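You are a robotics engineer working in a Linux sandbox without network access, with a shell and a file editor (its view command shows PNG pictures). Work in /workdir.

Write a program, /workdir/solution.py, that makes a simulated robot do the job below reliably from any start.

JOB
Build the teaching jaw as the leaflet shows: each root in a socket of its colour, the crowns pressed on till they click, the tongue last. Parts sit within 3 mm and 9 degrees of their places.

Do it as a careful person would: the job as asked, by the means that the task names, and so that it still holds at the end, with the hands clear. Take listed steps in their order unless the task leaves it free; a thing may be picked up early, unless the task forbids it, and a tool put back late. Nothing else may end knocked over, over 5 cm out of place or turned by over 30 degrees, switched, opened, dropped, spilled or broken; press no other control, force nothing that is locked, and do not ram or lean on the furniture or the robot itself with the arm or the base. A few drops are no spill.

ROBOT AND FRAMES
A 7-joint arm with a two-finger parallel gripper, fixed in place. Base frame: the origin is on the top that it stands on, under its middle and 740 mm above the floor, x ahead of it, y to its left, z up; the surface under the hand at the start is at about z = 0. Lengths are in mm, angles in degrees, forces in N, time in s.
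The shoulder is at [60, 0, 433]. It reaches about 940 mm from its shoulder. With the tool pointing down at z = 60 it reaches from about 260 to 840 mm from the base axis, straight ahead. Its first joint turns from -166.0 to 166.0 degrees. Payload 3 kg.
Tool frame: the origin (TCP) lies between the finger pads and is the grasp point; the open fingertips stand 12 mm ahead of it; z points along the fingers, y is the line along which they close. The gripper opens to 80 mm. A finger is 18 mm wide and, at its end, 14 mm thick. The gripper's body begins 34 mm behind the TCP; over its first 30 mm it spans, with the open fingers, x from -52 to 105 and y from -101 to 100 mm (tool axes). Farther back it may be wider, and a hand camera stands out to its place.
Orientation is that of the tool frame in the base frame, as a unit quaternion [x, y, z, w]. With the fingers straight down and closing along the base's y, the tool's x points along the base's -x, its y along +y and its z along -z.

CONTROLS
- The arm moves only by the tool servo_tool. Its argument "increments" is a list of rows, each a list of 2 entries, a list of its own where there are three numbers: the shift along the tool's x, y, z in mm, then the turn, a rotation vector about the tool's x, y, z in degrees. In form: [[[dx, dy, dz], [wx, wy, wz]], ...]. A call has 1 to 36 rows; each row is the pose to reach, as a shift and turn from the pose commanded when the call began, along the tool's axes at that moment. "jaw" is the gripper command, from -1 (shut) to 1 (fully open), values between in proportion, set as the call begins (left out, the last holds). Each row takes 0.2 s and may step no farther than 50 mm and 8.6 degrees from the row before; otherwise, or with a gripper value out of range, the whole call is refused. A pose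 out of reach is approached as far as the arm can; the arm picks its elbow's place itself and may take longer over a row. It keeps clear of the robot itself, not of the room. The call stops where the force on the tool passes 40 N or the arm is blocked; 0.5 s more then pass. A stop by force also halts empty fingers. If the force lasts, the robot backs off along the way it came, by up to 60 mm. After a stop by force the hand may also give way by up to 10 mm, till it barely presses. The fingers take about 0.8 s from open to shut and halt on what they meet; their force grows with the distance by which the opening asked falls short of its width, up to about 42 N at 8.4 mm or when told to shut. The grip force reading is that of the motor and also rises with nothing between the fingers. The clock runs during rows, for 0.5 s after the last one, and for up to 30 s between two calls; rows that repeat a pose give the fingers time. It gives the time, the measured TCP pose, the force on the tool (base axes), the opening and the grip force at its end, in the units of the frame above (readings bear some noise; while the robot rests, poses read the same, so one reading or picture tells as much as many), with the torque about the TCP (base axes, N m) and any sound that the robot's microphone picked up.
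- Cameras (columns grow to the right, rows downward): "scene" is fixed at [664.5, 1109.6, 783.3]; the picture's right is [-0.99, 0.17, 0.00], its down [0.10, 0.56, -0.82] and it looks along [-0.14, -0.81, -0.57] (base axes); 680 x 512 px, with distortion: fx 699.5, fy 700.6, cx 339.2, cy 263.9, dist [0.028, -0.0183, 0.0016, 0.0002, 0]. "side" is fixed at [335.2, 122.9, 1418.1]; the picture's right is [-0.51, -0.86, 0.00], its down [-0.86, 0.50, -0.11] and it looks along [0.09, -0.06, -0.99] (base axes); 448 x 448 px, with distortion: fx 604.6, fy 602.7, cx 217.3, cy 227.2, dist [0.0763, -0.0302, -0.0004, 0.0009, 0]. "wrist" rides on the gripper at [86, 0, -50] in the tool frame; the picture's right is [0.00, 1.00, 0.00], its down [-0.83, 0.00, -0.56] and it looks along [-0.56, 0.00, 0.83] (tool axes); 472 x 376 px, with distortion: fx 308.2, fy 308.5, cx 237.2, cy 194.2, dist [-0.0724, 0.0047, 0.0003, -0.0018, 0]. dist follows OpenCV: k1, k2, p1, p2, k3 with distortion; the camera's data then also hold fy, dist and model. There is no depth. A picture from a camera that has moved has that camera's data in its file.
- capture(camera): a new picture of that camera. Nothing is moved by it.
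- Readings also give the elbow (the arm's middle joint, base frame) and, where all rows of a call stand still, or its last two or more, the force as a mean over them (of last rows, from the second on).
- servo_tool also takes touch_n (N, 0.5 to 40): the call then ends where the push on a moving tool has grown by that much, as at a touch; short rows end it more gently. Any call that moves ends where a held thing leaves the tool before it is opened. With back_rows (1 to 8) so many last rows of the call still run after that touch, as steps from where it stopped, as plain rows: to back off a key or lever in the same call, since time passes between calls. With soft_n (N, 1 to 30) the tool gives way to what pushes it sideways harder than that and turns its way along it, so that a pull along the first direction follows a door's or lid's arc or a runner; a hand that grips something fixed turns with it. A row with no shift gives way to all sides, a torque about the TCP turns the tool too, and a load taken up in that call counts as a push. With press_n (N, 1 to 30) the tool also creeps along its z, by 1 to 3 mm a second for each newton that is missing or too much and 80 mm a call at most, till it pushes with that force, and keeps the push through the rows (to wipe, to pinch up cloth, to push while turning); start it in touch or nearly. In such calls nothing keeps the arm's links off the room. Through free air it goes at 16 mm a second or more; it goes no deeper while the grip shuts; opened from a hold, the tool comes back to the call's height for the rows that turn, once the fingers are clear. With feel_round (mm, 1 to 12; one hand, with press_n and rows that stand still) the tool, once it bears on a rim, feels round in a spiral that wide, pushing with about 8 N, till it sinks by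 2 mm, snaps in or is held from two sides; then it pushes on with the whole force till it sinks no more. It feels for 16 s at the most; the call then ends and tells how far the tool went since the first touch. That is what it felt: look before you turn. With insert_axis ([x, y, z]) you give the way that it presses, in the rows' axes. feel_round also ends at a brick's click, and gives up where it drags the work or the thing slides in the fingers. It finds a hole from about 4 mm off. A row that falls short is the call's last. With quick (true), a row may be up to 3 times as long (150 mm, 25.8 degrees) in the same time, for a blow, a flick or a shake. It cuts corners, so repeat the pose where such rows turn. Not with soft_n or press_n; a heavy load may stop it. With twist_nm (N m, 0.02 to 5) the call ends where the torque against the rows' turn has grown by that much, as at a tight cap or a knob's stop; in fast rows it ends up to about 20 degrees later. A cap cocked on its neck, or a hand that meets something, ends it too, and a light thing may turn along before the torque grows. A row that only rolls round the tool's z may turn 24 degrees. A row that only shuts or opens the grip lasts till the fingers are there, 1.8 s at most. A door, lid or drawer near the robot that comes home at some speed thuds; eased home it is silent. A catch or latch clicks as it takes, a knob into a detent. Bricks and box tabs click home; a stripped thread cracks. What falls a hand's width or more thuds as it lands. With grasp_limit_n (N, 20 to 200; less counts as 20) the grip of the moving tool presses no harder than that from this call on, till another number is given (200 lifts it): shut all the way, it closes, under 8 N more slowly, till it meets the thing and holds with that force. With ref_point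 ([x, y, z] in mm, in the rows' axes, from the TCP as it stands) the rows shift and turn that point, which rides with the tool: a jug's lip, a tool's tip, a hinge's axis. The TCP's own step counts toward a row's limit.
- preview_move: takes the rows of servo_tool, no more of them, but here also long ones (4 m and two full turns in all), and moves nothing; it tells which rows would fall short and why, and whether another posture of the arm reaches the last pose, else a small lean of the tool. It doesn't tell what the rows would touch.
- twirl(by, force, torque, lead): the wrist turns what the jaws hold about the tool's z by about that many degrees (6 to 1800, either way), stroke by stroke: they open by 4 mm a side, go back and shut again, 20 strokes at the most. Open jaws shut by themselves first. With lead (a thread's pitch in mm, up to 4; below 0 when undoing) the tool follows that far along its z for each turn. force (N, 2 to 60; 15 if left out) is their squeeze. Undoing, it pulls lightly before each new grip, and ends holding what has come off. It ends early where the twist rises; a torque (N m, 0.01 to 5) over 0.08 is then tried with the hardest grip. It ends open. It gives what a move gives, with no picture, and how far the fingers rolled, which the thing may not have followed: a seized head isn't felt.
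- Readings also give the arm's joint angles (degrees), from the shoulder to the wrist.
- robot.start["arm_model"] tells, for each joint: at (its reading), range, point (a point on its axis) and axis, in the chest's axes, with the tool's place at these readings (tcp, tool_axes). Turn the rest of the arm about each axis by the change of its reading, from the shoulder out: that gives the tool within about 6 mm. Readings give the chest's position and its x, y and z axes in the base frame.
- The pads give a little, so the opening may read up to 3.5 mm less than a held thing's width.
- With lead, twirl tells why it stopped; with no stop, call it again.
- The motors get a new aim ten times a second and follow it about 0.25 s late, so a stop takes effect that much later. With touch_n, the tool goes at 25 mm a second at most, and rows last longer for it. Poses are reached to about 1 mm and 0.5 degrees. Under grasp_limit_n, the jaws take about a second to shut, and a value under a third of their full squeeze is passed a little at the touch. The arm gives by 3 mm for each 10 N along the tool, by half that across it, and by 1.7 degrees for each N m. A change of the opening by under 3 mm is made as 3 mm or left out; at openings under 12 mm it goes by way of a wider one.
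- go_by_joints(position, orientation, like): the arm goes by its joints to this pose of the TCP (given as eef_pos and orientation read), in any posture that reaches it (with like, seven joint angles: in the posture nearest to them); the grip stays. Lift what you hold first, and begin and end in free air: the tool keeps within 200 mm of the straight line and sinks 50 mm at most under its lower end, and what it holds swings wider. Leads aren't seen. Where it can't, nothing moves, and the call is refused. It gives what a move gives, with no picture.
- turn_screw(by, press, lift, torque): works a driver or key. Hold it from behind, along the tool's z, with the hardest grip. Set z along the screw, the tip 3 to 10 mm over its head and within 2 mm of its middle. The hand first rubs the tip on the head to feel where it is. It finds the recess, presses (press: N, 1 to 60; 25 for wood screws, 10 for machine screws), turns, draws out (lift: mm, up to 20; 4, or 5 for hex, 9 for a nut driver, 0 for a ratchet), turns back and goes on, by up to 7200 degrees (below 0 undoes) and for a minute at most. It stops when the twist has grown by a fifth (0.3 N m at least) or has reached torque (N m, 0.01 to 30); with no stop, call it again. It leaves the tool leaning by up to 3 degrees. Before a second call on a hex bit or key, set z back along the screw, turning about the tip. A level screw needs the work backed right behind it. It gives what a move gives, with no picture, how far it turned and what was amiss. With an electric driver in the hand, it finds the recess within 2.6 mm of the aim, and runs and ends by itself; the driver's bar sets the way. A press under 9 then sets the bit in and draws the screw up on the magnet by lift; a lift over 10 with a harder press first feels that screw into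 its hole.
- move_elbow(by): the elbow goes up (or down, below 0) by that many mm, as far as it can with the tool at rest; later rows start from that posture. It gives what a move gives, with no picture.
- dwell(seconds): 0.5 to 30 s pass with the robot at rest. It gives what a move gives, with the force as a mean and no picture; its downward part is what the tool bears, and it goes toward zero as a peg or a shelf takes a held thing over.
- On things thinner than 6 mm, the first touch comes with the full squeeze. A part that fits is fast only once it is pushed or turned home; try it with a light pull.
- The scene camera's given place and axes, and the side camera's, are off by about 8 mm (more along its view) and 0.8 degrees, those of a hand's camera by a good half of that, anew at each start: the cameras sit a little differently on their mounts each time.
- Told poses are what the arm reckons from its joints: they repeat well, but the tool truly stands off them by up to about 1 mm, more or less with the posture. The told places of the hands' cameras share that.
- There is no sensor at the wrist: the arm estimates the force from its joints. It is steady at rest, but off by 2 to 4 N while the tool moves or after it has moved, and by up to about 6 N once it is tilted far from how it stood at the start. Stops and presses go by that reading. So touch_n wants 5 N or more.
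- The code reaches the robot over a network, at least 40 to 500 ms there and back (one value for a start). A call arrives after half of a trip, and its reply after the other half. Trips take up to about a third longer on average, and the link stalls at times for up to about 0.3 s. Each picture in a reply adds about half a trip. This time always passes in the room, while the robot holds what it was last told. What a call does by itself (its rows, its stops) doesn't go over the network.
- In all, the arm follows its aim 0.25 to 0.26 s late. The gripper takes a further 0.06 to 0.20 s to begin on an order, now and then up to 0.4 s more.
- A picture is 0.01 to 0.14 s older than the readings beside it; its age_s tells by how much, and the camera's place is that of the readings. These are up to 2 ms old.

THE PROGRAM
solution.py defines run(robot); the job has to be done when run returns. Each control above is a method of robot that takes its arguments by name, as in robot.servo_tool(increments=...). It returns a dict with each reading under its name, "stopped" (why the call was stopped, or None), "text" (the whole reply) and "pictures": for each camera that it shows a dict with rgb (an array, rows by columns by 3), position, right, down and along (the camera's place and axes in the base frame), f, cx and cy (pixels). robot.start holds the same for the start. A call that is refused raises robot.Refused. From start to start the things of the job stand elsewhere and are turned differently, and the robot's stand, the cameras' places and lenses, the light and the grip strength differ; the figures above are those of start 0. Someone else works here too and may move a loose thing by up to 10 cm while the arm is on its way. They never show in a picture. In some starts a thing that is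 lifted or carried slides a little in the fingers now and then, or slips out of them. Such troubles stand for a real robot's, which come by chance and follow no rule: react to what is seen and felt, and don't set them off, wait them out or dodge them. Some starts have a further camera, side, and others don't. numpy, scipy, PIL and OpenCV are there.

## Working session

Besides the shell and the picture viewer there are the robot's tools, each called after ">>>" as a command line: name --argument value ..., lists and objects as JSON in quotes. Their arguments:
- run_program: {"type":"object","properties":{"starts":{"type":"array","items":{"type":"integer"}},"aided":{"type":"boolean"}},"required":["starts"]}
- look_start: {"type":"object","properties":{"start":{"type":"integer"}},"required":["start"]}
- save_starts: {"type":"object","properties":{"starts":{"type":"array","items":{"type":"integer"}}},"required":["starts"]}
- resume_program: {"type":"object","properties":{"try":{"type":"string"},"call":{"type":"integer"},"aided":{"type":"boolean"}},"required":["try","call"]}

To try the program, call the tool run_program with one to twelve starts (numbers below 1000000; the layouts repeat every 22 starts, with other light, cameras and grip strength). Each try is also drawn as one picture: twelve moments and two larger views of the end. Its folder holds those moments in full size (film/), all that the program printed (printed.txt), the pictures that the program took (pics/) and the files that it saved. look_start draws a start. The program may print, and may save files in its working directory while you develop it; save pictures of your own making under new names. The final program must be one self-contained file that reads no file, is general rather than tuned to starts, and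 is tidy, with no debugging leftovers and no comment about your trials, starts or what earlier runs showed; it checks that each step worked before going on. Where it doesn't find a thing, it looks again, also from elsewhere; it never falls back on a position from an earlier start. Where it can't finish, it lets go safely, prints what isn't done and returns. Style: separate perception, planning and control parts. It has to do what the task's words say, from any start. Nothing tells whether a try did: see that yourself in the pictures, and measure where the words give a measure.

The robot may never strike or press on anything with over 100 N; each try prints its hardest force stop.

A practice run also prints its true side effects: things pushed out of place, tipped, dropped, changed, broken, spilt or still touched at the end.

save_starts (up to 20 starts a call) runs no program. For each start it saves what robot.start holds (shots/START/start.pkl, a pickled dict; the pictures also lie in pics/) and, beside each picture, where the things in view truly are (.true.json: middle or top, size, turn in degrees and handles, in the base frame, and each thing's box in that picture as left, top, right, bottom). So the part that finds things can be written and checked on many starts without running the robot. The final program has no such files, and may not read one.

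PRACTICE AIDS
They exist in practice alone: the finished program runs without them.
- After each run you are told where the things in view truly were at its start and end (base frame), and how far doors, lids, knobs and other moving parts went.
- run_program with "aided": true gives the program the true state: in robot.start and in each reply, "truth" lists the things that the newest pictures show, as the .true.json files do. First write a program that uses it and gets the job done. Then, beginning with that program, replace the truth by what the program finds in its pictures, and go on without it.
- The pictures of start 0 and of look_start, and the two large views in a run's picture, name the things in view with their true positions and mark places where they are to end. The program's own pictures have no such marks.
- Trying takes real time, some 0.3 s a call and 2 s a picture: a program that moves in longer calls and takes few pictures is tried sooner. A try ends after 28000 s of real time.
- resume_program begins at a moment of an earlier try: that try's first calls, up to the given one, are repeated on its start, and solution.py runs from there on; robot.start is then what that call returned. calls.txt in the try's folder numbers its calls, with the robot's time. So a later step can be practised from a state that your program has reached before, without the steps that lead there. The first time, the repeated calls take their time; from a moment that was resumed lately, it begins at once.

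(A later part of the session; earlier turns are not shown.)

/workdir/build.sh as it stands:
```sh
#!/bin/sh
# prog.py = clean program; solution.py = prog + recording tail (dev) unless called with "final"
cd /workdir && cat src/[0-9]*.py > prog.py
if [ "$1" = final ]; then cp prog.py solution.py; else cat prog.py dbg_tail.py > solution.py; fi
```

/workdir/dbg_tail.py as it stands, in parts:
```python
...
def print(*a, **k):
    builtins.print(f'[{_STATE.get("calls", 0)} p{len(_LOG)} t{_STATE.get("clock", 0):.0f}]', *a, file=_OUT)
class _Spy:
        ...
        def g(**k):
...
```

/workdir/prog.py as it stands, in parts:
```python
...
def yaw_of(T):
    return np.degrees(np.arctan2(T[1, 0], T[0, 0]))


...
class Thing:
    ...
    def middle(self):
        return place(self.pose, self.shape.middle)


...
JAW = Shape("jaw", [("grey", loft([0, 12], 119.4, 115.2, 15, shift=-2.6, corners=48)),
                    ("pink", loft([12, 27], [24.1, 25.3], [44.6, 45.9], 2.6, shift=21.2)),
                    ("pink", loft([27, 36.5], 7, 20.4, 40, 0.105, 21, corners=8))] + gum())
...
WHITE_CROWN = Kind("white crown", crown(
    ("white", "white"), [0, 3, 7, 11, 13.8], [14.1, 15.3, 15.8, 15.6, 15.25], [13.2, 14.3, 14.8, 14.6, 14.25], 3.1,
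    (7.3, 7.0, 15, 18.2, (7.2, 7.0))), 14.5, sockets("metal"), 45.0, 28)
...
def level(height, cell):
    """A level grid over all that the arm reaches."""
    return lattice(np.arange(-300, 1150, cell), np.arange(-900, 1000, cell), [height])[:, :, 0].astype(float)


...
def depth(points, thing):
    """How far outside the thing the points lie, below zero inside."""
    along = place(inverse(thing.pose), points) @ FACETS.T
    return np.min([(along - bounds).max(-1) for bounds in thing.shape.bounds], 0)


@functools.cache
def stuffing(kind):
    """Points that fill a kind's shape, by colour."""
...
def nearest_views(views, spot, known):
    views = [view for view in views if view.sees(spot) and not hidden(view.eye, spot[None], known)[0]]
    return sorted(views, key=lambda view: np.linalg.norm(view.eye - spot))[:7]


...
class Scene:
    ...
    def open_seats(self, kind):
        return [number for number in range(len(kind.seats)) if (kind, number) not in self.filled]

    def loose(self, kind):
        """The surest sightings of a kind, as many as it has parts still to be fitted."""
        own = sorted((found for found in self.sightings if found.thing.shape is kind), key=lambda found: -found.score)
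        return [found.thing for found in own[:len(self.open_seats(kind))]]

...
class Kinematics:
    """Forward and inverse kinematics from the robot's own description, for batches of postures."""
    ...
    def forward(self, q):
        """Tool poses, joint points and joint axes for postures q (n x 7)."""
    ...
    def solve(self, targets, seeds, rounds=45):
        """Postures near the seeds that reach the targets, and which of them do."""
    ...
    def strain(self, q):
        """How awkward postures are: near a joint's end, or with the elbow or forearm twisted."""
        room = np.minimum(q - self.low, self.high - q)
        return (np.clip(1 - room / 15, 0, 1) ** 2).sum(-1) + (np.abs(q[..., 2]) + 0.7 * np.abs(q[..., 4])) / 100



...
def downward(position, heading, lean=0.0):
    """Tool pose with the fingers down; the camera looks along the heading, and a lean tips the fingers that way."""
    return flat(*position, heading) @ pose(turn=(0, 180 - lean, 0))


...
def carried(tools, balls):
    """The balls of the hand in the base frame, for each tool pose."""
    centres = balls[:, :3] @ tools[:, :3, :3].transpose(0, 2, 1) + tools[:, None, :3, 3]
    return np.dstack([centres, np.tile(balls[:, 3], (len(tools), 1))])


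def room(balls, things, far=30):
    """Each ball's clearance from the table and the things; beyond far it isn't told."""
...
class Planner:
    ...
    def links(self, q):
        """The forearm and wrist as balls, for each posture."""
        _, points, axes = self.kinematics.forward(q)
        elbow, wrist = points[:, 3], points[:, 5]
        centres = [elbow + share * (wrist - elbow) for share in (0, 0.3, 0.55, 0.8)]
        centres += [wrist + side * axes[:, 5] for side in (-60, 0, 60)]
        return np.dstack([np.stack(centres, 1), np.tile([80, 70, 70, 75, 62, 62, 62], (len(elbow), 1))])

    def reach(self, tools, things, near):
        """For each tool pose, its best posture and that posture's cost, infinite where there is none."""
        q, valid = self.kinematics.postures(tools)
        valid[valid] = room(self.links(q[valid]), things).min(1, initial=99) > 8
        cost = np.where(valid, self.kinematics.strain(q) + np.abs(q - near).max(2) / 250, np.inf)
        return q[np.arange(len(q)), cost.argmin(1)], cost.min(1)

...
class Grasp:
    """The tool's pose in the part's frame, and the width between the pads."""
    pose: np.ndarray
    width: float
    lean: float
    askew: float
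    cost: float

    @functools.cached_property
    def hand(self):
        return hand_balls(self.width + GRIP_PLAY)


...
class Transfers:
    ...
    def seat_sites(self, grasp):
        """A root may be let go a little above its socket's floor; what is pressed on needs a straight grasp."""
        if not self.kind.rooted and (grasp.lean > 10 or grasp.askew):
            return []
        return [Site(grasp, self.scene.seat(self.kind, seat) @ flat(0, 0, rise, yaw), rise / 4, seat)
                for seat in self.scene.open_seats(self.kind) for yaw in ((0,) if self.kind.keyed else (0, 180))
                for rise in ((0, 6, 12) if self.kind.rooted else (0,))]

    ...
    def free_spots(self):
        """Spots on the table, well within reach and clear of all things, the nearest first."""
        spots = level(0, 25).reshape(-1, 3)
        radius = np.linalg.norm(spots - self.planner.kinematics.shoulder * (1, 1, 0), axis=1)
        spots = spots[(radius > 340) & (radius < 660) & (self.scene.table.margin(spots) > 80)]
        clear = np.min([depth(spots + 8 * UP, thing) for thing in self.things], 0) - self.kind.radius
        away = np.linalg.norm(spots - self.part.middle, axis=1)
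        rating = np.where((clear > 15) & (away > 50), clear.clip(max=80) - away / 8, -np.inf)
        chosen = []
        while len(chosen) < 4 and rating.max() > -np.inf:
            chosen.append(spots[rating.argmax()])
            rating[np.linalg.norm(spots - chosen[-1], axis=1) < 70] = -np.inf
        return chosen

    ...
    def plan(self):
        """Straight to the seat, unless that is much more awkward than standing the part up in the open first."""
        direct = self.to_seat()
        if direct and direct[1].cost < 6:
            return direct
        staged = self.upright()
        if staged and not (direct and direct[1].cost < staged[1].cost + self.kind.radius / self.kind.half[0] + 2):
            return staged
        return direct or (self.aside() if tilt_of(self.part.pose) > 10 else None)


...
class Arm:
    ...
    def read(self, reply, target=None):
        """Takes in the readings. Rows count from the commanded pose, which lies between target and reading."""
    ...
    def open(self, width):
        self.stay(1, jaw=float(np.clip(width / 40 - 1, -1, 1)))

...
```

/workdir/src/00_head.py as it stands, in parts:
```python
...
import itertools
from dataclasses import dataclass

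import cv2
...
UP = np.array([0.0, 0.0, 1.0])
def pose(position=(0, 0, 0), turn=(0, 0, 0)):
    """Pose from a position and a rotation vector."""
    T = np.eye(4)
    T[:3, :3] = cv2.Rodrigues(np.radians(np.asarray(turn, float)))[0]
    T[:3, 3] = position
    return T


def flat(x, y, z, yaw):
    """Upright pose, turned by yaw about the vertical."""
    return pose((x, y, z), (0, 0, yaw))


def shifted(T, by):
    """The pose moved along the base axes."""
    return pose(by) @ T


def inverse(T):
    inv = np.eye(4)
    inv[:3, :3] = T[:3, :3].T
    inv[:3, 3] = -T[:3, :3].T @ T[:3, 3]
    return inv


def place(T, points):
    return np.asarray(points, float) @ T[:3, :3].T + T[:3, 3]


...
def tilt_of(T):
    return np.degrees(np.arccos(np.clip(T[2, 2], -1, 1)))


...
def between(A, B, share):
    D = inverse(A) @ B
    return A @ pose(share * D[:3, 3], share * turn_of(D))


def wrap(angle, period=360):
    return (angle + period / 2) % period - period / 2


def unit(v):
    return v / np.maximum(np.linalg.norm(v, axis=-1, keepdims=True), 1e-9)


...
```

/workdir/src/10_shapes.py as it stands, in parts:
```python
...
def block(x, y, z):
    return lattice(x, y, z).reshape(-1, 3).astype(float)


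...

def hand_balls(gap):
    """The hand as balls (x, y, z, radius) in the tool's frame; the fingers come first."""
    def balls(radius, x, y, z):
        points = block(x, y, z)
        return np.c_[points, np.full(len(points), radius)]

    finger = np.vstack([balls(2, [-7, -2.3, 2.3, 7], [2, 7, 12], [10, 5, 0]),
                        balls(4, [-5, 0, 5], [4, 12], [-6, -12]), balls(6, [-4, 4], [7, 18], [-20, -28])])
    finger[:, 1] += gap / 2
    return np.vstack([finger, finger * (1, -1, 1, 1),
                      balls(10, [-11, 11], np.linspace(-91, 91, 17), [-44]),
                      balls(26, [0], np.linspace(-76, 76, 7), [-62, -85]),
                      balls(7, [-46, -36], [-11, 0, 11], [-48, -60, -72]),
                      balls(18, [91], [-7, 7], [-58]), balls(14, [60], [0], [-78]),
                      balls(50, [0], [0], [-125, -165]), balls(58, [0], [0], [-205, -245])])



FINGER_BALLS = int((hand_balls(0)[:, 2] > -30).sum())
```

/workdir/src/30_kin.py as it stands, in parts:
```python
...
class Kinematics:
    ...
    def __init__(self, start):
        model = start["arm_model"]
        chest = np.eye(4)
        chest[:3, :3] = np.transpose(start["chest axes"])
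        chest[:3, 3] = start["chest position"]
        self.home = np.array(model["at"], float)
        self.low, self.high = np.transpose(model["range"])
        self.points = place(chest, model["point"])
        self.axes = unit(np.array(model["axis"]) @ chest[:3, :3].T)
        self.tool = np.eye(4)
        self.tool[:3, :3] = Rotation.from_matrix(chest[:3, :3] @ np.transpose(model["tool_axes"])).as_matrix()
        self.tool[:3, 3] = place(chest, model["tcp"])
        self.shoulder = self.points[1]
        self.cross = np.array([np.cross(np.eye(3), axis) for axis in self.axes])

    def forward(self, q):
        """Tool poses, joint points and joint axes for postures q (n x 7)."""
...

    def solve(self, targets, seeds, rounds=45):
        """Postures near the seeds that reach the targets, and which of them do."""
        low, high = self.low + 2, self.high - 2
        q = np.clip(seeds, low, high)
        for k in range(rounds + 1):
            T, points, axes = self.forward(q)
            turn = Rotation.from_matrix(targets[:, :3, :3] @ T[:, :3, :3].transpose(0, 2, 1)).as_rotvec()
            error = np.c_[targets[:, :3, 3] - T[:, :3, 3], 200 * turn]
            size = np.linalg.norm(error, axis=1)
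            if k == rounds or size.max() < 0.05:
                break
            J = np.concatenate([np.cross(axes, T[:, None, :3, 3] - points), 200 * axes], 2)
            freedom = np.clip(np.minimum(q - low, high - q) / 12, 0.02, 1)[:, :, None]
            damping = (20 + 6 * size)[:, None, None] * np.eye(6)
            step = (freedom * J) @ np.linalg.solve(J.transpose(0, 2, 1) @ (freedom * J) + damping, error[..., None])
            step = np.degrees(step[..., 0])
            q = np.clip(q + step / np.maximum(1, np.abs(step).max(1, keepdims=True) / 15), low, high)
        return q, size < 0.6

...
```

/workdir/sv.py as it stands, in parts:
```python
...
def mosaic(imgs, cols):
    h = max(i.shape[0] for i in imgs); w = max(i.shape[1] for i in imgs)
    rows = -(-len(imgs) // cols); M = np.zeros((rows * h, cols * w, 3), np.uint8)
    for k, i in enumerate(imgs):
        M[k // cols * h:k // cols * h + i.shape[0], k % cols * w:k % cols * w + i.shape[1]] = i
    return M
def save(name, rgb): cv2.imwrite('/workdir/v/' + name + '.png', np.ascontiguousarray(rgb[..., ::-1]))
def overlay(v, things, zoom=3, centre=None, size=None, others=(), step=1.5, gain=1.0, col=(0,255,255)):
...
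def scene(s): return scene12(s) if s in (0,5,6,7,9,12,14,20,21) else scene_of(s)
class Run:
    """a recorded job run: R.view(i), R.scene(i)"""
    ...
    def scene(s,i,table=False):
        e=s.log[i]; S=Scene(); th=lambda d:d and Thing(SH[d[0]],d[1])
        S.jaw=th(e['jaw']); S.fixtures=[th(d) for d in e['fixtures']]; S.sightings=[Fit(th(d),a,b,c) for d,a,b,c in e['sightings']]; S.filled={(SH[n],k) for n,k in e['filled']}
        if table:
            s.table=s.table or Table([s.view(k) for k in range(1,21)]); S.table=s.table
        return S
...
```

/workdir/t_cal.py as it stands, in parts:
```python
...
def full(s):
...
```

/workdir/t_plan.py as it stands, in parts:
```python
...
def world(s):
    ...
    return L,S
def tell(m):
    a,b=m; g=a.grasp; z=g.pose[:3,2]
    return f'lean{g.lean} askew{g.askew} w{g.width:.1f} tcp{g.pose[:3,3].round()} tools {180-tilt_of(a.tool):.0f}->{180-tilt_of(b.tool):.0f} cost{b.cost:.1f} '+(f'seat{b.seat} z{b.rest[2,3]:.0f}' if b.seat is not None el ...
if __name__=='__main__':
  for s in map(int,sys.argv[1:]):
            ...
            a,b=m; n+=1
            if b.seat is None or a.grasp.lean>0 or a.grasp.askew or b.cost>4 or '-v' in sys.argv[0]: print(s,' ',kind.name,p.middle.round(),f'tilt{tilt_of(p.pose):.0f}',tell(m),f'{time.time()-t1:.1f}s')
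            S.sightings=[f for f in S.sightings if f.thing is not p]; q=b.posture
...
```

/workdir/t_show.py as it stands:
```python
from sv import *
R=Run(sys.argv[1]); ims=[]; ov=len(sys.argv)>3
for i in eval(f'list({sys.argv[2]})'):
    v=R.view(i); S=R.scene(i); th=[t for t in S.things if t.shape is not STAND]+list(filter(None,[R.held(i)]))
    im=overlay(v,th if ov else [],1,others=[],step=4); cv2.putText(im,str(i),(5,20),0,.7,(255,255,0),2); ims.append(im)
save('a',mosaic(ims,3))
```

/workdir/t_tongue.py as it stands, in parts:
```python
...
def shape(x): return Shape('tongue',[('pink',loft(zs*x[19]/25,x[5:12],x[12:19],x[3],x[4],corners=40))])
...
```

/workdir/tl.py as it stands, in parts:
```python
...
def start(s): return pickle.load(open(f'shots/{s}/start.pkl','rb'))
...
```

```bash
cd /workdir
export OMP_NUM_THREADS=1; cp prog.py v/prog_keep.py; (python t_parts.py 1 2 3 4 8 10 11 > v/a.txt &  python t_parts.py 13 15 16 17 18 19 > v/b.txt; wait); cat v/a.txt v/b.txt | cut -c1-170
```

```text
1 49s 20 dropped [np.float64(0.09)] med [1.11 1.46 0.21] minscore 0.11 {'molar': 1}
  BAD incisor@[ 313. -109.   25.] tilt0 sup0.26 p0.48 n261 true model incisor d1.1 yawerr-160 tilt0
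  EXTRA steel crown@[532. 354.  10.] tilt0 sup0.29 p0.64 n234
  MISS model molar [272.0, -206.0, 28.0] tilt0
2 58s 20 dropped [np.float64(0.16)] med [0.94 0.92 0.3 ] minscore 0.16 {'premolar stump': 0}
  MISS model premolar stump [316.0, 39.0, 24.0] tilt0
3 48s 21 dropped [np.float64(0.13), np.float64(0.1), np.float64(0.1)] med [0.98 2.77 0.19] minscore 0.14 {'incisor': 2}
  EXTRA wisdom tooth@[628.  50.  22.] tilt0 sup0.27 p0.67 n350
  EXTRA gold crown@[301. 146.   9.] tilt0 sup0.26 p0.68 n480
  MISS model incisor [229.0, -90.0, 29.0] tilt0
  MISS model incisor [193.0, -130.0, 29.0] tilt0
4 49s 23 dropped [np.float64(0.11), np.float64(0.1), np.float64(0.08)] med [1.05 2.52 0.22] minscore 0.13 {}
  EXTRA steel crown@[785.  95.  10.] tilt0 sup0.24 p0.62 n228
8 47s 21 dropped [np.float64(0.09)] med [1.52 0.94 0.33] minscore 0.19 {}
10 43s 19 dropped [np.float64(0.19), np.float64(0.11), np.float64(0.09)] med [1.45 1.23 0.21] minscore 0.17 {'incisor': 3, 'premolar': 2, 'molar': 1, 'implant': 0}
  EXTRA wisdom tooth@[655. 192.  26.] tilt0 sup0.20 p0.48 n313
  MISS model incisor [318.0, -18.0, 29.0] tilt0
  MISS model premolar [284.0, 22.0, 29.0] tilt0
  MISS model molar [345.0, -132.0, 28.0] tilt0
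  MISS model implant [643.0, 343.0, 20.0] tilt0
11 41s 21 dropped [np.float64(0.13), np.float64(0.09)] med [1.08 0.8  0.31] minscore 0.15 {'premolar stump': 0}
  MISS model premolar stump [348.0, -69.0, 24.0] tilt0
13 46s 21 dropped [np.float64(0.11)] med [1.2  1.53 0.25] minscore 0.11 {}
  BAD incisor@[367.  65.  26.] tilt14 sup0.34 p0.55 n196 true model incisor d2.7 yawerr178 tilt0
  BAD incisor@[293.  64.  26.] tilt7 sup0.30 p0.52 n233 true model incisor d3.3 yawerr-179 tilt0
  EXTRA white crown@[622. 618.   9.] tilt0 sup0.34 p0.55 n278
  EXTRA steel crown@[402. 508.  10.] tilt0 sup0.29 p0.80 n215
15 41s 20 dropped [np.float64(0.11)] med [1.11 1.63 0.23] minscore 0.13 {'canine': 1}
  MISS model canine [362.0, -54.0, 31.0] tilt0
16 39s 18 dropped [] med [1.51 1.33 0.22] minscore 0.1 {'canine': 1, 'molar': 1}
  EXTRA steel crown@[367. 639.  10.] tilt0 sup0.27 p0.79 n162
  EXTRA gold crown@[412. 705.   9.] tilt0 sup0.31 p0.68 n399
  MISS model molar [363.0, 53.0, 28.0] tilt0
  MISS model canine [363.0, 107.0, 31.0] tilt0
17 42s 23 dropped [np.float64(0.19), np.float64(0.14), np.float64(0.13), np.float64(0.12), np.float64(0.11), np.float64(0.11), np.float64(0.08)] med [1.21 1.04 0.21] mins
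  EXTRA implant@[508. 288.  19.] tilt0 sup0.28 p0.57 n304
  EXTRA steel crown@[526. 381.  12.] tilt72 sup0.38 p0.60 n165
  MISS model premolar [293.0, 0.0, 29.0] tilt0
  MISS model wisdom tooth [433.0, 275.0, 23.0] tilt0
  MISS model premolar stump [366.0, -74.0, 24.0] tilt0
  MISS model implant [776.0, 116.0, 20.0] tilt0
18 46s 22 dropped [np.float64(0.14), np.float64(0.11)] med [1.32 1.33 0.24] minscore 0.14 {}
  BAD molar@[320. -24.  25.] tilt7 sup0.38 p0.61 n347 true model molar d3.4 yawerr90 tilt0
  BAD implant@[397. 473.  19.] tilt0 sup0.27 p0.60 n273 true model implant d1.6 yawerr-88 tilt0
  EXTRA white crown@[768. 389.   9.] tilt0 sup0.39 p0.51 n359
  EXTRA steel crown@[504. 381.  10.] tilt9 sup0.34 p0.92 n68
19 54s 23 dropped [np.float64(0.1), np.float64(0.1), np.float64(0.08)] med [1.06 1.77 0.27] minscore 0.1 {}
  BAD molar@[358. -86.  33.] tilt74 sup0.24 p0.46 n427 true model molar d11.9 yawerr5 tilt0
```

```bash
cd /workdir && cat > src/32_grasp.py <<'E'


# ======================================================================================
# Planning: grasps, and transfers of a part to its seat or to a spot for a better grasp
# ======================================================================================

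CARRY_HEIGHT = 88
GRIP_PLAY = 9
LEANS = np.array([10, 20, *range(30, 71, 5), 80, *range(90, 181, 15)])
# Ways out of a site, once the hand has risen clear of the part: straight up, or slanting to get from under something.
EXITS = [UP] + [place(flat(0, 0, 0, heading), unit(np.array([1, 0, 0.7]))) for heading in range(0, 360, 45)]


@dataclass(eq=False)
class Grasp:
    """The tool's pose in the part's frame, and the width between the pads."""
    pose: np.ndarray
    width: float
    cost: float = 0.0

    @property
    def lean(self):
        return 180 - tilt_of(self.pose)

    @property
    def hand(self):
        return hand_balls(round(self.width + GRIP_PLAY))


@dataclass(eq=False)
class Site:
    """Where a grasp takes or leaves a part, and how the arm gets there: from the hover by way of the entry."""
    grasp: Grasp
    rest: np.ndarray
    cost: float = 0.0
    seat: int = None
    entry: np.ndarray = None
    hover: np.ndarray = None
    posture: np.ndarray = None

    @property
    def tool(self):
        return self.rest @ self.grasp.pose


@functools.cache
def grasps_along(kind, heading, roll):
    """The grasps that close along one direction of a kind, and meet it well inside the pads and not on a slope."""
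    frame = flat(0, 0, kind.grip, heading) @ pose(turn=(roll, 0, 0))
    cells = block(np.arange(-24, 25), [0], np.arange(-28, 23))
    front, back = np.full(len(cells), -np.inf), np.full(len(cells), np.inf)
    for piece in kind.pieces:
        sides = ConvexHull(place(inverse(frame), piece)).equations
        facing = sides[:, 1] + 1e-9
        crossing = -(cells @ sides[:, :3].T + sides[:, 3]) / facing
        low, high = crossing[:, facing < 0].max(1), crossing[:, facing > 0].min(1)
        front, back = np.where(low < high, [np.maximum(front, high), np.minimum(back, low)], [front, back])
    cells, front, back = (values[front > back] for values in (cells, front, back))
    askew = abs(wrap(heading, 90))
    grasps = []
    for lean in (0, *LEANS, *-LEANS):
        shifts = block(-np.sign(lean) * np.array([0, 4, 7, 9, 11]), [0], [-12, -8, -4, 0, 3, 6, 9])
        shifts = np.unique(shifts, axis=0)
        turned = downward((0, 0, 0), 0, lean)
        inset = ((9, 1, 12) - np.abs((cells - shifts[:, None]) @ turned[:3, :3]))[..., ::2].min(-1)
        (near, far), inner = ((np.where(inset > edge, back, 99).min(1), np.where(inset > edge, front, -99).max(1))
                              for edge in (0, 2.5))
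        width = far - near
        slope = width - (inner[1] - inner[0])
        costs = abs(lean) / 30 + askew / 15 + min(askew / 5, 1) + abs(roll) / 4 + np.abs(shifts).sum(1) / 10 + slope
        shifts[:, 1] = (near + far) / 2
        good = ((inset > 2.5).sum(1) > 20) & (slope < 0.9) & (width < 80 - GRIP_PLAY)
        grasps += [Grasp(frame @ shifted(turned, shifts[k]), width[k], costs[k]) for k in np.flatnonzero(good)]
    return grasps


def closings(part):
    """Groups of closing directions (heading, roll) in the part's frame, the soundest first."""
    headings = range(0, 360, 15)
    groups = [[(heading, 0) for heading in headings if abs(wrap(heading, 90)) in askew]
              for askew in ([0], [15], [30, 45])]
    if tilt_of(part.pose) > 5:
        level_heading = round(np.degrees(np.arctan2(part.pose[2, 1], part.pose[2, 0])))
        groups[0] += [(level_heading, 0), (level_heading + 180, 0)]
    return groups + [[(heading, roll) for heading in headings for roll in (-angle, angle)] for angle in (10, 20)]


def lowered(kind, T):
    """The pose moved up or down till the part's lowest corner is on the table."""
    return shifted(T, -place(T, kind.corners)[:, 2].min() * UP)


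def from_above(tool):
    return tool[2, 2] < -0.3


class Transfers:
    """Plans how to move one part: a source and a target site with the same grasp."""

    def __init__(self, planner, scene, part, start):
        self.planner, self.scene, self.part, self.kind, self.start = planner, scene, part, part.shape, start
        self.things = [thing for thing in scene.things if thing is not part]
        self.closings = closings(part)
        self.found = {}

    def roomy(self, sites, tools, things):
        """The sites at whose tool poses the hand has room; little room adds to their cost."""
        for first in range(0, len(sites), 300):
            batch = sites[first:first + 300]
            gaps = room(np.array([carried(np.array(tools(site)), site.grasp.hand) for site in batch]), things, 12).min(1)
            spare = np.minimum(gaps[:, :FINGER_BALLS].min(1) - 0.3, gaps[:, FINGER_BALLS:].min(1) / 2.5 - 1)
            for site, margin in zip(batch, spare):
                site.cost += 0.5 / (0.4 + margin) if margin > 0 else np.inf
        return cheapest(sites)

    def leaving(self, site, direction):
        """A copy of the site with its way out in that direction."""
        balls = carried(site.tool[None], site.grasp.hand)[0]
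        lowest = min((balls[:, 2] - balls[:, 3]).min(), place(site.rest, self.kind.corners)[:, 2].min())
        entry = shifted(site.tool, 30 * UP)
        hover = shifted(entry, direction * max(0, CARRY_HEIGHT - 30 - lowest) / direction[2])
        return replace(site, entry=entry, hover=hover, cost=site.cost + 2 * (direction is not UP))

    def reachable(self, sites):
        kinematics = self.planner.kinematics
        low, costs = self.planner.reach(np.array([site.tool for site in sites]), self.things, self.start)
        high, valid = kinematics.solve(np.array([site.hover for site in sites]), low)
        valid &= room(self.planner.links(high), self.things).min(1) > 8
        for site, cost, posture in zip(sites, np.where(valid, costs + kinematics.strain(high), np.inf), high):
            site.cost, site.posture = site.cost + cost, posture
        return cheapest(sites)

    def feasible(self, sites, things, limit, exits=EXITS[:1]):
        """The cheapest of the sites that leave the hand room and that the arm reaches, all the way out."""
        sites = [site for site in sites if from_above(site.tool) and self.planner.kinematics.spans(site.tool)]
        sites = self.roomy(sites, lambda site: [site.tool], things)
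        chosen = []
        for first in range(0, min(len(sites), 3000), 60):
            batch = [self.leaving(site, direction) for site in sites[first:first + 60] for direction in exits]
            batch = self.roomy(batch, lambda site: [between(site.tool, site.entry, share) for share in (0.2, 0.5, 1)]
                               + [between(site.entry, site.hover, share) for share in (0.25, 0.5, 0.75, 1)], things)
            batch = list({(site.grasp, id(site.rest)): site for site in batch[::-1]}.values())
            chosen += self.reachable(batch) if batch else []
            if len(chosen) >= limit:
                break
        return cheapest(chosen)[:limit]

    def sources(self, group, exits):
        if (group, len(exits)) not in self.found:
            sites = [Site(grasp, self.part.pose, grasp.cost)
                     for closing in self.closings[group] for grasp in grasps_along(self.kind, *closing)]
            self.found[group, len(exits)] = self.feasible(sites, self.things + [self.part], 150, exits)
        return self.found[group, len(exits)]

    def best(self, targets_of, groups, count):
        """The cheapest pair of a source and a target, from the first group of closings that has one, or None."""
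        for exits, group in itertools.product((EXITS[:1], EXITS[1:]), range(groups)):
            sources = {source.grasp: source for source in self.sources(group, exits)[:count]}
            targets = [replace(target, cost=target.cost + source.cost)
                       for source in sources.values() for target in targets_of(source.grasp)]
            if targets := self.feasible(targets, self.things, 10):
                return sources[targets[0].grasp], targets[0]
        return None

    def seats(self, grasp):
        """A root may be let go a little above its socket's floor; what is pressed on needs a straight grasp."""
        if not self.kind.rooted and grasp.lean > 11:
            return []
        return [Site(grasp, self.scene.seat(self.kind, seat) @ flat(0, 0, rise, yaw), rise / 4, seat)
                for seat in self.scene.open_seats(self.kind) for yaw in ((0,) if self.kind.keyed else (0, 180))
                for rise in ((0, 6, 12) if self.kind.rooted else (0,))]

    @functools.cached_property
    def free_spots(self):
        """Spots on the table, well within reach and clear of all things, the nearest first."""
        spots = level(0, 25).reshape(-1, 3)
        radius = np.linalg.norm(spots - self.planner.kinematics.shoulder * (1, 1, 0), axis=1)
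        spots = spots[(radius > 340) & (radius < 660) & (self.scene.table.margin(spots) > 80)]
        clear = np.min([depth(spots + 8 * UP, thing) for thing in self.things], 0) - self.kind.radius
        away = np.linalg.norm(spots - self.part.middle, axis=1)
        rating = np.where((clear > 15) & (away > 50), clear.clip(max=80) - away / 8, -np.inf)
        chosen = []
        while len(chosen) < 4 and rating.max() > -np.inf:
            chosen.append(spots[rating.argmax()])
            rating[np.linalg.norm(spots - chosen[-1], axis=1) < 70] = -np.inf
        return chosen

    def on_table(self, grasp, attitude, cost):
        attitude = lowered(self.kind, attitude)
        return [Site(grasp, flat(*spot, yaw) @ attitude, cost + rank / 4)
                for rank, spot in enumerate(self.free_spots) for yaw in range(0, 360, 60)
                if from_above(attitude @ grasp.pose)]

    def standing(self, grasp):
        """Sites that stand the part up; a broad one may be let go at a tilt, and rights itself."""
        tilts = (0,) if self.kind.rooted or grasp.lean < 50 else (0, 15, -15, 30, -30)
        return [site for tilt in tilts
                for site in self.on_table(grasp, pose(turn=tilt * grasp.pose[:3, 1]), abs(tilt) / 8)]

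    def lying(self, grasp):
        """Sites that lay the part on its side, in the open."""
        axis = grasp.pose[:3, 1]
        return [site for tilt in (90, -90) for site in self.on_table(
            grasp, pose(turn=tilt * unit(axis * (1, 1, 0))) @ pose(-self.kind.middle), 0)]

    def plan(self):
        """Straight to the seat, unless that is much more awkward than standing the part up in the open first."""
        direct = self.best(self.seats, 3 if self.kind.rooted else 1, 150)
        if direct and direct[1].cost < 6:
            return direct
        staged = self.best(self.standing, 5, 60)
        if staged and not (direct and direct[1].cost < staged[1].cost + self.kind.radius / self.kind.half[0] + 2):
            return staged
        return direct or (self.best(self.lying, 5, 20) if tilt_of(self.part.pose) > 10 else None)


def cheapest(sites):
    return sorted((site for site in sites if site.cost < np.inf), key=lambda site: site.cost)
E
python - <<'E'
p='/workdir/src/00_head.py'; s=open(p).read(); s=s.replace('import dataclass\n','import dataclass, replace\n'); open(p,'w').write(s)
p='/workdir/src/10_shapes.py'; s=open(p).read(); s=s.replace('def hand_balls(gap):','@functools.cache\ndef hand_balls(gap):'); open(p,'w').write(s)
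E
cat > v/k.py <<'E'
import sys; sys.path.insert(0,'/workdir')
from sv import *
K=Kinematics(tl.start(0)); T,p,a=K.forward([0,0,0,0,0,0,0]); print(p[0],a[0],T[0],K.low,K.high)
rng=np.random.default_rng(0); q=rng.uniform(K.low+2,K.high-2,(200000,7)); T,p,a=K.forward(q)
for d in (200,230,250,270,290,310): 
    w=np.linalg.norm(T[:,:3,3]-d*T[:,:3,2]-K.shoulder,axis=1); print(d,w.min(),w.max())
E
./build.sh; python v/k.py
```

```text
[[  60.     -0.09  432.9 ]
 [  60.     -0.09  432.9 ]
 [  59.99   -0.08  748.95]
 [ 142.44   -0.06  748.97]
 [  59.92   -0.09 1132.96]
 [  59.92   -0.09 1132.96]
 [ -28.13   -0.1  1240.01]] [[ 0.  0.  1.]
 [-0.  1.  0.]
 [-0. -0.  1.]
 [-0.  1.  0.]
 [-0.  0.  1.]
 [-0.  1. -0.]
 [-0.  0.  1.]] [[   1.     -0.     -0.    -28.19]
 [   0.      1.      0.     -0.08]
 [   0.     -0.      1.   1340.01]
 [   0.      0.      0.      1.  ]] [-164.  -99. -164.    6. -164.  -33. -209.] [164.  99. 164. 174. 164. 179. 119.]
200 144.30433579376032 807.6963481909216
230 143.07276348356265 810.3531050470342
250 136.63672445497872 817.3763202198099
270 127.39681973752951 827.631301199394
290 116.24563504400133 840.3278796224705
310 104.5763946871834 854.8308839589898
```

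```bash
cd /workdir && python - <<'E'
p='/workdir/src/30_kin.py'; s=open(p).read()
s=s.replace('''        self.shoulder = self.points[1]
''','''        self.shoulder = self.points[1]
        self.length = np.linalg.norm(np.diff(self.points[[1, 3, 5]], axis=0), axis=1).sum()
        self.wrist = place(inverse(self.tool), self.points[5])
''').replace('''    def solve(self''','''    def spans(self, tool):
        """Whether the arm is long enough for the wrist, which circles the tool's axis, to be where it must."""
        x, y, z = place(inverse(tool), self.shoulder)
        return np.hypot(np.hypot(x, y) - np.hypot(*self.wrist[:2]), z - self.wrist[2]) < self.length - 2

    def solve(self''')
open(p,'w').write(s)
p='/workdir/t_plan.py'; s=open(p).read()
a=s.index('def tell'); b=s.index("if __name__")
s=s[:a]+'''def tell(m):
    a,b=m; g=a.grasp; y=g.pose[:3,1]
    return f'lean{g.lean:.0f} askew{abs(wrap(np.degrees(np.arctan2(y[1],y[0])),90)):.0f} roll{np.degrees(np.arcsin(y[2])):.0f} w{g.width:.1f} tcp{g.pose[:3,3].round()} tools {180-tilt_of(a.tool):.0f}->{180-tilt_of(b.tool):.0f} cost{b.cost:.1f} '+('SLANT ' if np.abs(a.hover-a.entry)[:2,3].max()>1 else '')+(f'seat{b.seat} z{b.rest[2,3]:.0f}' if b.seat is not None else f'TABLE {b.rest[:2,3].round()} tilt{tilt_of(b.rest):.0f}')
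'''+s[b:]
s=s.replace("a.grasp.lean>0 or a.grasp.askew or b.cost>4 or '-v' in sys.argv[0]","a.grasp.lean>41 or b.cost>6")
open(p,'w').write(s)
E
export OMP_NUM_THREADS=1; ./build.sh; (timeout 560 python t_plan.py 9 5 0 1 2 3 4 > v/a.txt &  timeout 560 python t_plan.py 12 20 14 6 7 8 10 > v/b.txt; wait); cat v/a.txt v/b.txt | cut -c1-170
```

```text
9   premolar [868.  47.  24.] tilt0 lean22 askew30 roll-10 w24.1 tcp[ 4.  8. 42.] tools 22->22 cost11.6 TABLE [350. 300.] tilt0 15.2s
9   white crown [869. 229.   9.] tilt0 lean30 askew0 roll0 w29.5 tcp[-4. -0. 20.] tools 30->30 cost5.2 TABLE [550. 425.] tilt0 3.6s
9 done 20 moves 22 71s
5   incisor [445. -84.  14.] tilt64 lean50 askew41 roll0 w17.2 tcp[-8.  7. 34.] tools 14->50 cost12.6 seat2 z24 3.6s
5   implant [849. 164.  19.] tilt0 lean50 askew30 roll0 w17.6 tcp[-3.  2. 44.] tools 50->50 cost11.0 seat0 z24 2.1s
5   tongue [ 200. -133.   13.] tilt0 lean35 askew0 roll0 w50.5 tcp[-0.  0. 18.] tools 35->35 cost3.4 TABLE [ 225. -300.] tilt0 3.8s
5 done 20 moves 21 43s
0   steel crown [760. 360.  10.] tilt0 lean10 askew0 roll0 w20.7 tcp[ 0. -0. 18.] tools 10->10 cost1.9 TABLE [600. 375.] tilt0 6.2s
0   tongue [ 152. -167.   13.] tilt0 lean40 askew0 roll0 w50.5 tcp[-0.  0. 18.] tools 40->40 cost3.9 TABLE [ 225. -300.] tilt0 4.6s
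0 done 20 moves 22 57s
1   incisor [164. -94.  29.] tilt0 lean50 askew15 roll0 w16.9 tcp[-3.  9. 41.] tools 50->50 cost6.6 seat3 z18 6.0s
1 done 20 moves 20 49s
2   incisor [241.  36.  29.] tilt0 lean35 askew0 roll0 w17.1 tcp[ 0.  0. 38.] tools 35->35 cost3.4 TABLE [ 225. -300.] tilt0 8.3s
2   steel crown [738. 209.  10.] tilt0 lean10 askew0 roll0 w23.6 tcp[ 9.  0. 14.] tools 10->10 cost6.8 seat0 z45 1.2s
2   tongue [ 213. -110.   13.] tilt0 lean35 askew0 roll0 w50.5 tcp[-0.  0. 18.] tools 35->35 cost3.7 TABLE [ 325. -225.] tilt0 4.5s
2 done 20 moves 22 59s
3   incisor [229. -90.  29.] tilt0 lean45 askew0 roll0 w17.1 tcp[ 4. -0. 41.] tools 45->45 cost5.4 seat3 z18 3.5s
3   incisor [ 193. -130.   29.] tilt0 lean40 askew0 roll0 w16.9 tcp[-0.  0. 38.] tools 40->40 cost2.8 TABLE [ 250. -350.] tilt0 32.8s
3 done 20 moves 21 82s
4   incisor [ 181. -108.   29.] tilt0 lean45 askew0 roll0 w16.9 tcp[ 0. -0. 41.] tools 45->45 cost3.3 seat3 z18 2.7s
4   incisor [221. 101.  25.] tilt0 lean40 askew0 roll0 w17.1 tcp[ 0.  0. 44.] tools 40->40 cost7.4 seat2 z18 4.2s
4   premolar [203.  49.  24.] tilt0 lean45 askew0 roll0 w24.1 tcp[ 0.  0. 42.] tools 45->45 cost3.3 seat1 z18 3.5s
4 done 20 moves 20 56s
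12   tongue [ 192. -124.   13.] tilt0 lean45 askew0 roll0 w50.4 tcp[-0.  0. 18.] tools 45->45 cost4.6 TABLE [ 275. -275.] tilt0 5.5s
12 done 20 moves 21 49s
20   canine [321.  46.   7.] tilt84 lean65 askew15 roll10 w21.7 tcp[11. -3. 34.] tools 19->25 cost12.0 TABLE [ 300. -218.] tilt90 37.6s
20   canine [ 325. -225.   10.] tilt90 lean55 askew15 roll0 w21.0 tcp[ 7. -2. 44.] tools 35->55 cost11.5 seat1 z24 1.8s
20   premolar [172. 206.  24.] tilt0 lean30 askew0 roll0 w21.1 tcp[-0. -4. 39.] tools 30->30 cost2.9 TABLE [175. 325.] tilt0 2.7s
20   tongue [ 207. -107.   13.] tilt0 lean30 askew0 roll0 w50.5 tcp[-0.  0. 18.] tools 30->30 cost3.9 TABLE [ 350. -225.] tilt0 4.6s
20 done 20 moves 23 86s
14 done 19 moves 19 42s
6  NO PLAN white crown [array([837.,  94.,   9.])] [0]
6   gold crown [850. 153.   9.] tilt0 lean30 askew0 roll0 w30.3 tcp[-0.  0. 20.] tools 30->30 cost3.9 TABLE [575. 400.] tilt0 1.6s
6   tongue [ 210. -143.   13.] tilt0 lean35 askew0 roll0 w50.5 tcp[-0.  0. 18.] tools 35->35 cost3.3 TABLE [ 225. -300.] tilt0 5.0s
6 done 19 moves 21 79s
7   incisor [233.  75.  25.] tilt0 lean45 askew0 roll0 w16.9 tcp[-0.  0. 41.] tools 45->45 cost4.3 seat0 z18 3.3s
7   premolar [858.  68.  24.] tilt0 lean14 askew0 roll-10 w25.0 tcp[-9. -1. 48.] tools 14->14 cost7.9 TABLE [425. 375.] tilt0 18.2s
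7 done 20 moves 21 65s
8   incisor [184.  33.  29.] tilt0 lean50 askew15 roll0 w17.3 tcp[-4.  1. 44.] tools 50->50 cost6.8 seat2 z18 4.9s
8   premolar [381. -63.  24.] tilt0 lean0 askew0 roll0 w21.1 tcp[ 0. -0. 39.] tools 0->0 cost1.1 TABLE [ 350. -250.] tilt0 8.5s
8   tongue [ 204. -110.   13.] tilt0 lean40 askew0 roll0 w50.5 tcp[-0.  0. 18.] tools 40->40 cost3.5 TABLE [ 175. -325.] tilt0 4.6s
8 done 20 moves 22 60s
10   premolar [284.  22.  28.] tilt0 lean45 askew0 roll0 w24.1 tcp[ 0.  0. 42.] tools 45->45 cost4.5 seat2 z18 4.1s
10   white crown [835. 243.   9.] tilt0 lean20 askew0 roll0 w29.5 tcp[ 0. -0. 18.] tools 20->20 cost2.7 TABLE [550. 425.] tilt0 6.0s
10 done 20 moves 21 50s
```

```bash
cd /workdir && export OMP_NUM_THREADS=1; (timeout 560 python t_plan.py 11 13 15 16 > v/a.txt &  timeout 560 python t_plan.py 17 18 19 21 > v/b.txt; wait); cat v/a.txt v/b.txt | grep -v tongue | cut -c1-170; cat > v/k.py <<'E'
import sys; sys.path.insert(0,'/workdir')
from sv import *
from t_plan import *
L,S=world(6); p=S.loose(WHITE_CROWN)[0]
for t in S.fixtures: print(t.shape.name,t.pose[:3,3],round(yaw_of(t.pose)),place(inverse(t.pose),p.middle))
L,V,fx=scene(6); vs=nearest_views(V,p.middle,fx)[:3]
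save('a',mosaic([overlay(v,fx[1:]+[p],1,step=3) for v in vs],3))
E
python v/k.py
```

```text
11   wisdom tooth [883. 225.  22.] tilt0 lean45 askew15 roll0 w29.1 tcp[-1.  4. 42.] tools 45->45 cost7.4 seat1 z18 2.8s
11   gold crown [823. 300.   9.] tilt0 lean30 askew0 roll0 w28.5 tcp[ 0.  0. 18.] tools 30->30 cost3.7 TABLE [550. 425.] tilt0 6.4s
11 done 20 moves 21 57s
13   canine [729. 498.  26.] tilt0 lean20 askew30 roll0 w20.8 tcp[-4. -8. 41.] tools 20->20 cost7.3 seat0 z18 7.0s
13   white crown [622. 618.   9.] tilt0 lean35 askew0 roll0 w29.5 tcp[ 0.  0. 18.] tools 35->35 cost3.8 TABLE [325. 425.] tilt0 3.9s
13 done 19 moves 20 79s
15   incisor [211.  14.  29.] tilt0 lean55 askew0 roll0 w16.9 tcp[ 0. -0. 41.] tools 55->55 cost4.2 seat3 z18 3.2s
15   steel crown [750. 390.  10.] tilt0 lean10 askew0 roll0 w20.7 tcp[ 0. -0. 18.] tools 10->10 cost1.9 TABLE [550. 425.] tilt0 6.4s
15   gold crown [854. 239.   9.] tilt0 lean30 askew0 roll0 w28.5 tcp[ 0.  0. 20.] tools 30->30 cost3.9 TABLE [550. 425.] tilt0 4.1s
15 done 20 moves 22 54s
16   incisor [233. 139.  25.] tilt0 lean45 askew0 roll0 w16.9 tcp[ 0. -0. 41.] tools 45->45 cost3.8 seat3 z18 2.7s
16   canine [363. 107.  30.] tilt0 lean0 askew0 roll0 w20.1 tcp[ 0. -0. 38.] tools 0->0 cost1.2 TABLE [525. -50.] tilt0 3.1s
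16   canine [525. -50.  26.] tilt0 lean0 askew0 roll0 w20.1 tcp[ 0. -0. 38.] tools 0->0 cost0.6 TABLE [575. -25.] tilt0 2.7s
16   canine [575. -25.  26.] tilt0 lean0 askew0 roll0 w20.1 tcp[ 0. -0. 38.] tools 0->0 cost0.6 TABLE [525. -50.] tilt0 2.8s
16   canine [525. -50.  26.] tilt0 lean0 askew0 roll0 w20.1 tcp[ 0. -0. 38.] tools 0->0 cost0.6 TABLE [575. -25.] tilt0 2.7s
16   canine [575. -25.  26.] tilt0 lean0 askew0 roll0 w20.1 tcp[ 0. -0. 38.] tools 0->0 cost0.6 TABLE [525. -50.] tilt0 2.9s
16   canine [525. -50.  26.] tilt0 lean0 askew0 roll0 w20.1 tcp[ 0. -0. 38.] tools 0->0 cost0.6 TABLE [575. -25.] tilt0 2.6s
16   canine [575. -25.  26.] tilt0 lean0 askew0 roll0 w20.1 tcp[ 0. -0. 38.] tools 0->0 cost0.6 TABLE [525. -50.] tilt0 2.5s
16   canine [525. -50.  26.] tilt0 lean0 askew0 roll0 w20.1 tcp[ 0. -0. 38.] tools 0->0 cost0.6 TABLE [575. -25.] tilt0 2.6s
16   canine [575. -25.  26.] tilt0 lean0 askew0 roll0 w20.1 tcp[ 0. -0. 38.] tools 0->0 cost0.6 TABLE [525. -50.] tilt0 2.6s
16   canine [525. -50.  26.] tilt0 lean0 askew0 roll0 w20.1 tcp[ 0. -0. 38.] tools 0->0 cost0.6 TABLE [575. -25.] tilt0 2.8s
16   canine [575. -25.  26.] tilt0 lean0 askew0 roll0 w20.1 tcp[ 0. -0. 38.] tools 0->0 cost0.6 TABLE [525. -50.] tilt0 2.6s
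16   white crown [490. 614.   9.] tilt0 lean0 askew15 roll0 w33.0 tcp[-0. -0. 14.] tools 0->0 cost3.3 TABLE [150. 650.] tilt0 2.8s
16 done 19 moves 31 72s
17   canine [855. 304.  26.] tilt0 lean35 askew0 roll0 w20.1 tcp[-0.  0. 38.] tools 35->35 cost3.5 TABLE [475. 500.] tilt0 6.1s
17   premolar [830.  83.  24.] tilt0 lean10 askew0 roll0 w24.1 tcp[ 0.  0. 45.] tools 10->10 cost6.1 seat0 z18 1.5s
17   white crown [740. 425.   9.] tilt0 lean20 askew0 roll0 w29.5 tcp[ 0. -0. 18.] tools 20->20 cost2.5 TABLE [475. 500.] tilt0 8.3s
17   steel crown [526. 381.  12.] tilt72 lean20 askew0 roll0 w23.6 tcp[11.  0. 14.] tools 53->20 cost5.2 TABLE [550. 425.] tilt0 7.4s
17 done 19 moves 23 69s
18   incisor [199.  75.  29.] tilt0 lean60 askew0 roll0 w16.9 tcp[ 0. -0. 41.] tools 60->60 cost4.9 seat3 z18 2.1s
18  NO PLAN steel crown [array([504., 381.,  10.])] [9]
18 done 19 moves 20 99s
19  NO PLAN molar [array([861., 140.,  23.])] [0]
19   premolar stump [ 186. -146.   19.] tilt0 lean40 askew0 roll0 w11.3 tcp[-0.  0. 44.] tools 40->40 cost3.1 TABLE [ 275. -275.] tilt0 5.7s
19   steel crown [773. 431.  10.] tilt0 lean30 askew0 roll0 w20.7 tcp[ 0. -0. 18.] tools 30->30 cost3.4 TABLE [500. 475.] tilt0 3.8s
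19 done 19 moves 21 87s
21   incisor [223. -33.  25.] tilt0 lean45 askew0 roll0 w16.9 tcp[-0.  0. 41.] tools 45->45 cost3.7 seat0 z18 2.8s
21   premolar [197.  87.  28.] tilt0 lean50 askew0 roll0 w24.1 tcp[ 0.  0. 42.] tools 50->50 cost5.2 seat1 z18 3.4s
21 done 20 moves 20 45s
leaflet [623.75 -37.48   0.  ] -136 [-245.04   51.82    9.1 ]
tray [650.53 195.03  -0.  ] 45 [  62.16 -202.16    9.09]
tray [328.53 -75.13  -0.  ] 45 [ 479.6  -238.55    9.09]
glove box [996.76 146.3   -0.  ] 51 [-141.18   91.65    9.1 ]
jar [ 387.58 -474.63   -0.  ] 68 [ 695.74 -203.66    9.1 ]
```

View /workdir/v/a.png

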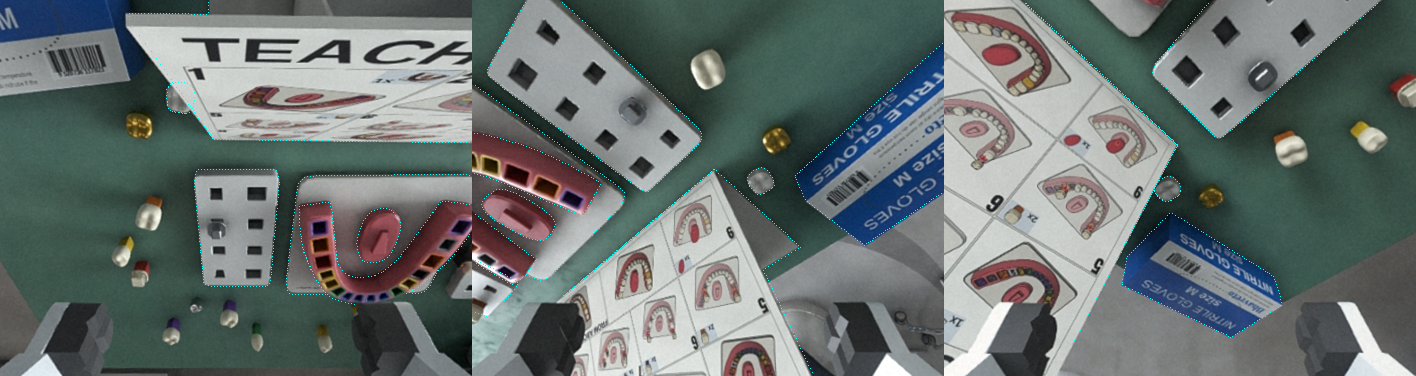

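```bash
cd /workdir && cat > t_brute.py <<'E'
from sv import *
from t_plan import *
import collections
s=int(sys.argv[1]); c=np.array(list(map(float,sys.argv[2:4]))); L,S=world(s); pl=Planner(Kinematics(L['start']))
p=min((f.thing for f in S.sightings),key=lambda t:np.linalg.norm(t.middle[:2]-c)); print(p.shape.name,p.middle,yaw_of(p.pose))
for t in S.fixtures: print(t.shape.name,place(inverse(t.pose),p.middle),end='; ')
print([(f.thing.shape.name,f.thing.middle.round()) for f in S.sightings if 0<np.linalg.norm(f.thing.middle-p.middle)<170])
for alone in (0,1):
    T=Transfers(pl,S,p,pl.kinematics.home)
    if alone: T.things=S.standing
    for roll in (0,10,-10,20,-20,30,-30):
        sites=[Site(g,p.pose,g.cost) for h in range(0,360,15) for g in grasps_along(p.shape,h,roll)]
        a=[x for x in sites if from_above(x.tool) and pl.kinematics.spans(x.tool)]
        b=T.roomy(a,lambda x:[x.tool],T.things+[p])
        r=T.feasible([replace(x) for x in b],T.things+[p],5); r2=T.feasible([replace(x) for x in b],T.things+[p],5,EXITS[1:])
        d=lambda x:(round(x.grasp.lean),round(np.degrees(np.arctan2(x.tool[1,2],x.tool[0,2]))),x.grasp.pose[:3,3].round().tolist(),round(x.cost,1))
        print('alone' if alone else 'all',roll,len(sites),len(a),len(b),'up',[d(x) for x in r[:1]],'slant',[d(x) for x in r2[:1]],flush=True)
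E
export OMP_NUM_THREADS=1; (timeout 560 python t_brute.py 6 837 94 > v/a.txt &  timeout 560 python t_brute.py 19 861 140 > v/b.txt; wait); cat v/a.txt v/b.txt | sed 's/np.float64//g' | cut -c1-260
```

```text
white crown [836.61  94.5    9.1 ] 127.96909372469929
leaflet [-245.04   51.82    9.1 ]; tray [  62.16 -202.16    9.09]; tray [ 479.6  -238.55    9.09]; glove box [-141.18   91.65    9.1 ]; jar [ 695.74 -203.66    9.1 ]; [('gold crown', array([850., 153.,   9.])), ('molar', array([769., 241.,  23.]))]
all 0 24704 5894 0 up [] slant []
all 10 22754 5578 0 up [] slant []
all -10 22754 5578 0 up [] slant []
all 20 19274 4461 0 up [] slant []
all -20 19274 4461 0 up [] slant []
all 30 16800 3622 0 up [] slant []
all -30 16800 3622 0 up [] slant []
alone 0 24704 5894 0 up [] slant []
alone 10 22754 5578 0 up [] slant []
alone -10 22754 5578 0 up [] slant []
alone 20 19274 4461 0 up [] slant []
alone -20 19274 4461 0 up [] slant []
alone 30 16800 3622 0 up [] slant []
alone -30 16800 3622 0 up [] slant []
molar [861.   140.    23.25] 32.0
leaflet [-262.76   95.32   23.24]; tray [-57.05 275.74  23.25]; tray [-478.11  273.34   23.24]; glove box [-147.74   54.45   23.25]; jar [-555.5  -456.44   23.25]; [('premolar', array([740., 232.,  24.])), ('molar stump', array([810., 262.,  19.]))]
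all 0 28692 5222 0 up [] slant []
all 10 26130 5086 0 up [] slant []
all -10 26130 5086 0 up [] slant []
all 20 15076 2975 1 up [] slant []
all -20 15076 2975 0 up [] slant []
all 30 6760 1299 2 up [(31, -47, [6.0, 7.0, 41.0], (16.7))] slant []
all -30 6760 1298 0 up [] slant []
alone 0 28692 5222 0 up [] slant []
alone 10 26130 5086 0 up [] slant []
alone -10 26130 5086 0 up [] slant []
alone 20 15076 2975 1 up [] slant []
alone -20 15076 2975 0 up [] slant []
alone 30 6760 1299 2 up [(31, -47, [6.0, 7.0, 41.0], (16.7))] slant []
alone -30 6760 1298 0 up [] slant []
```

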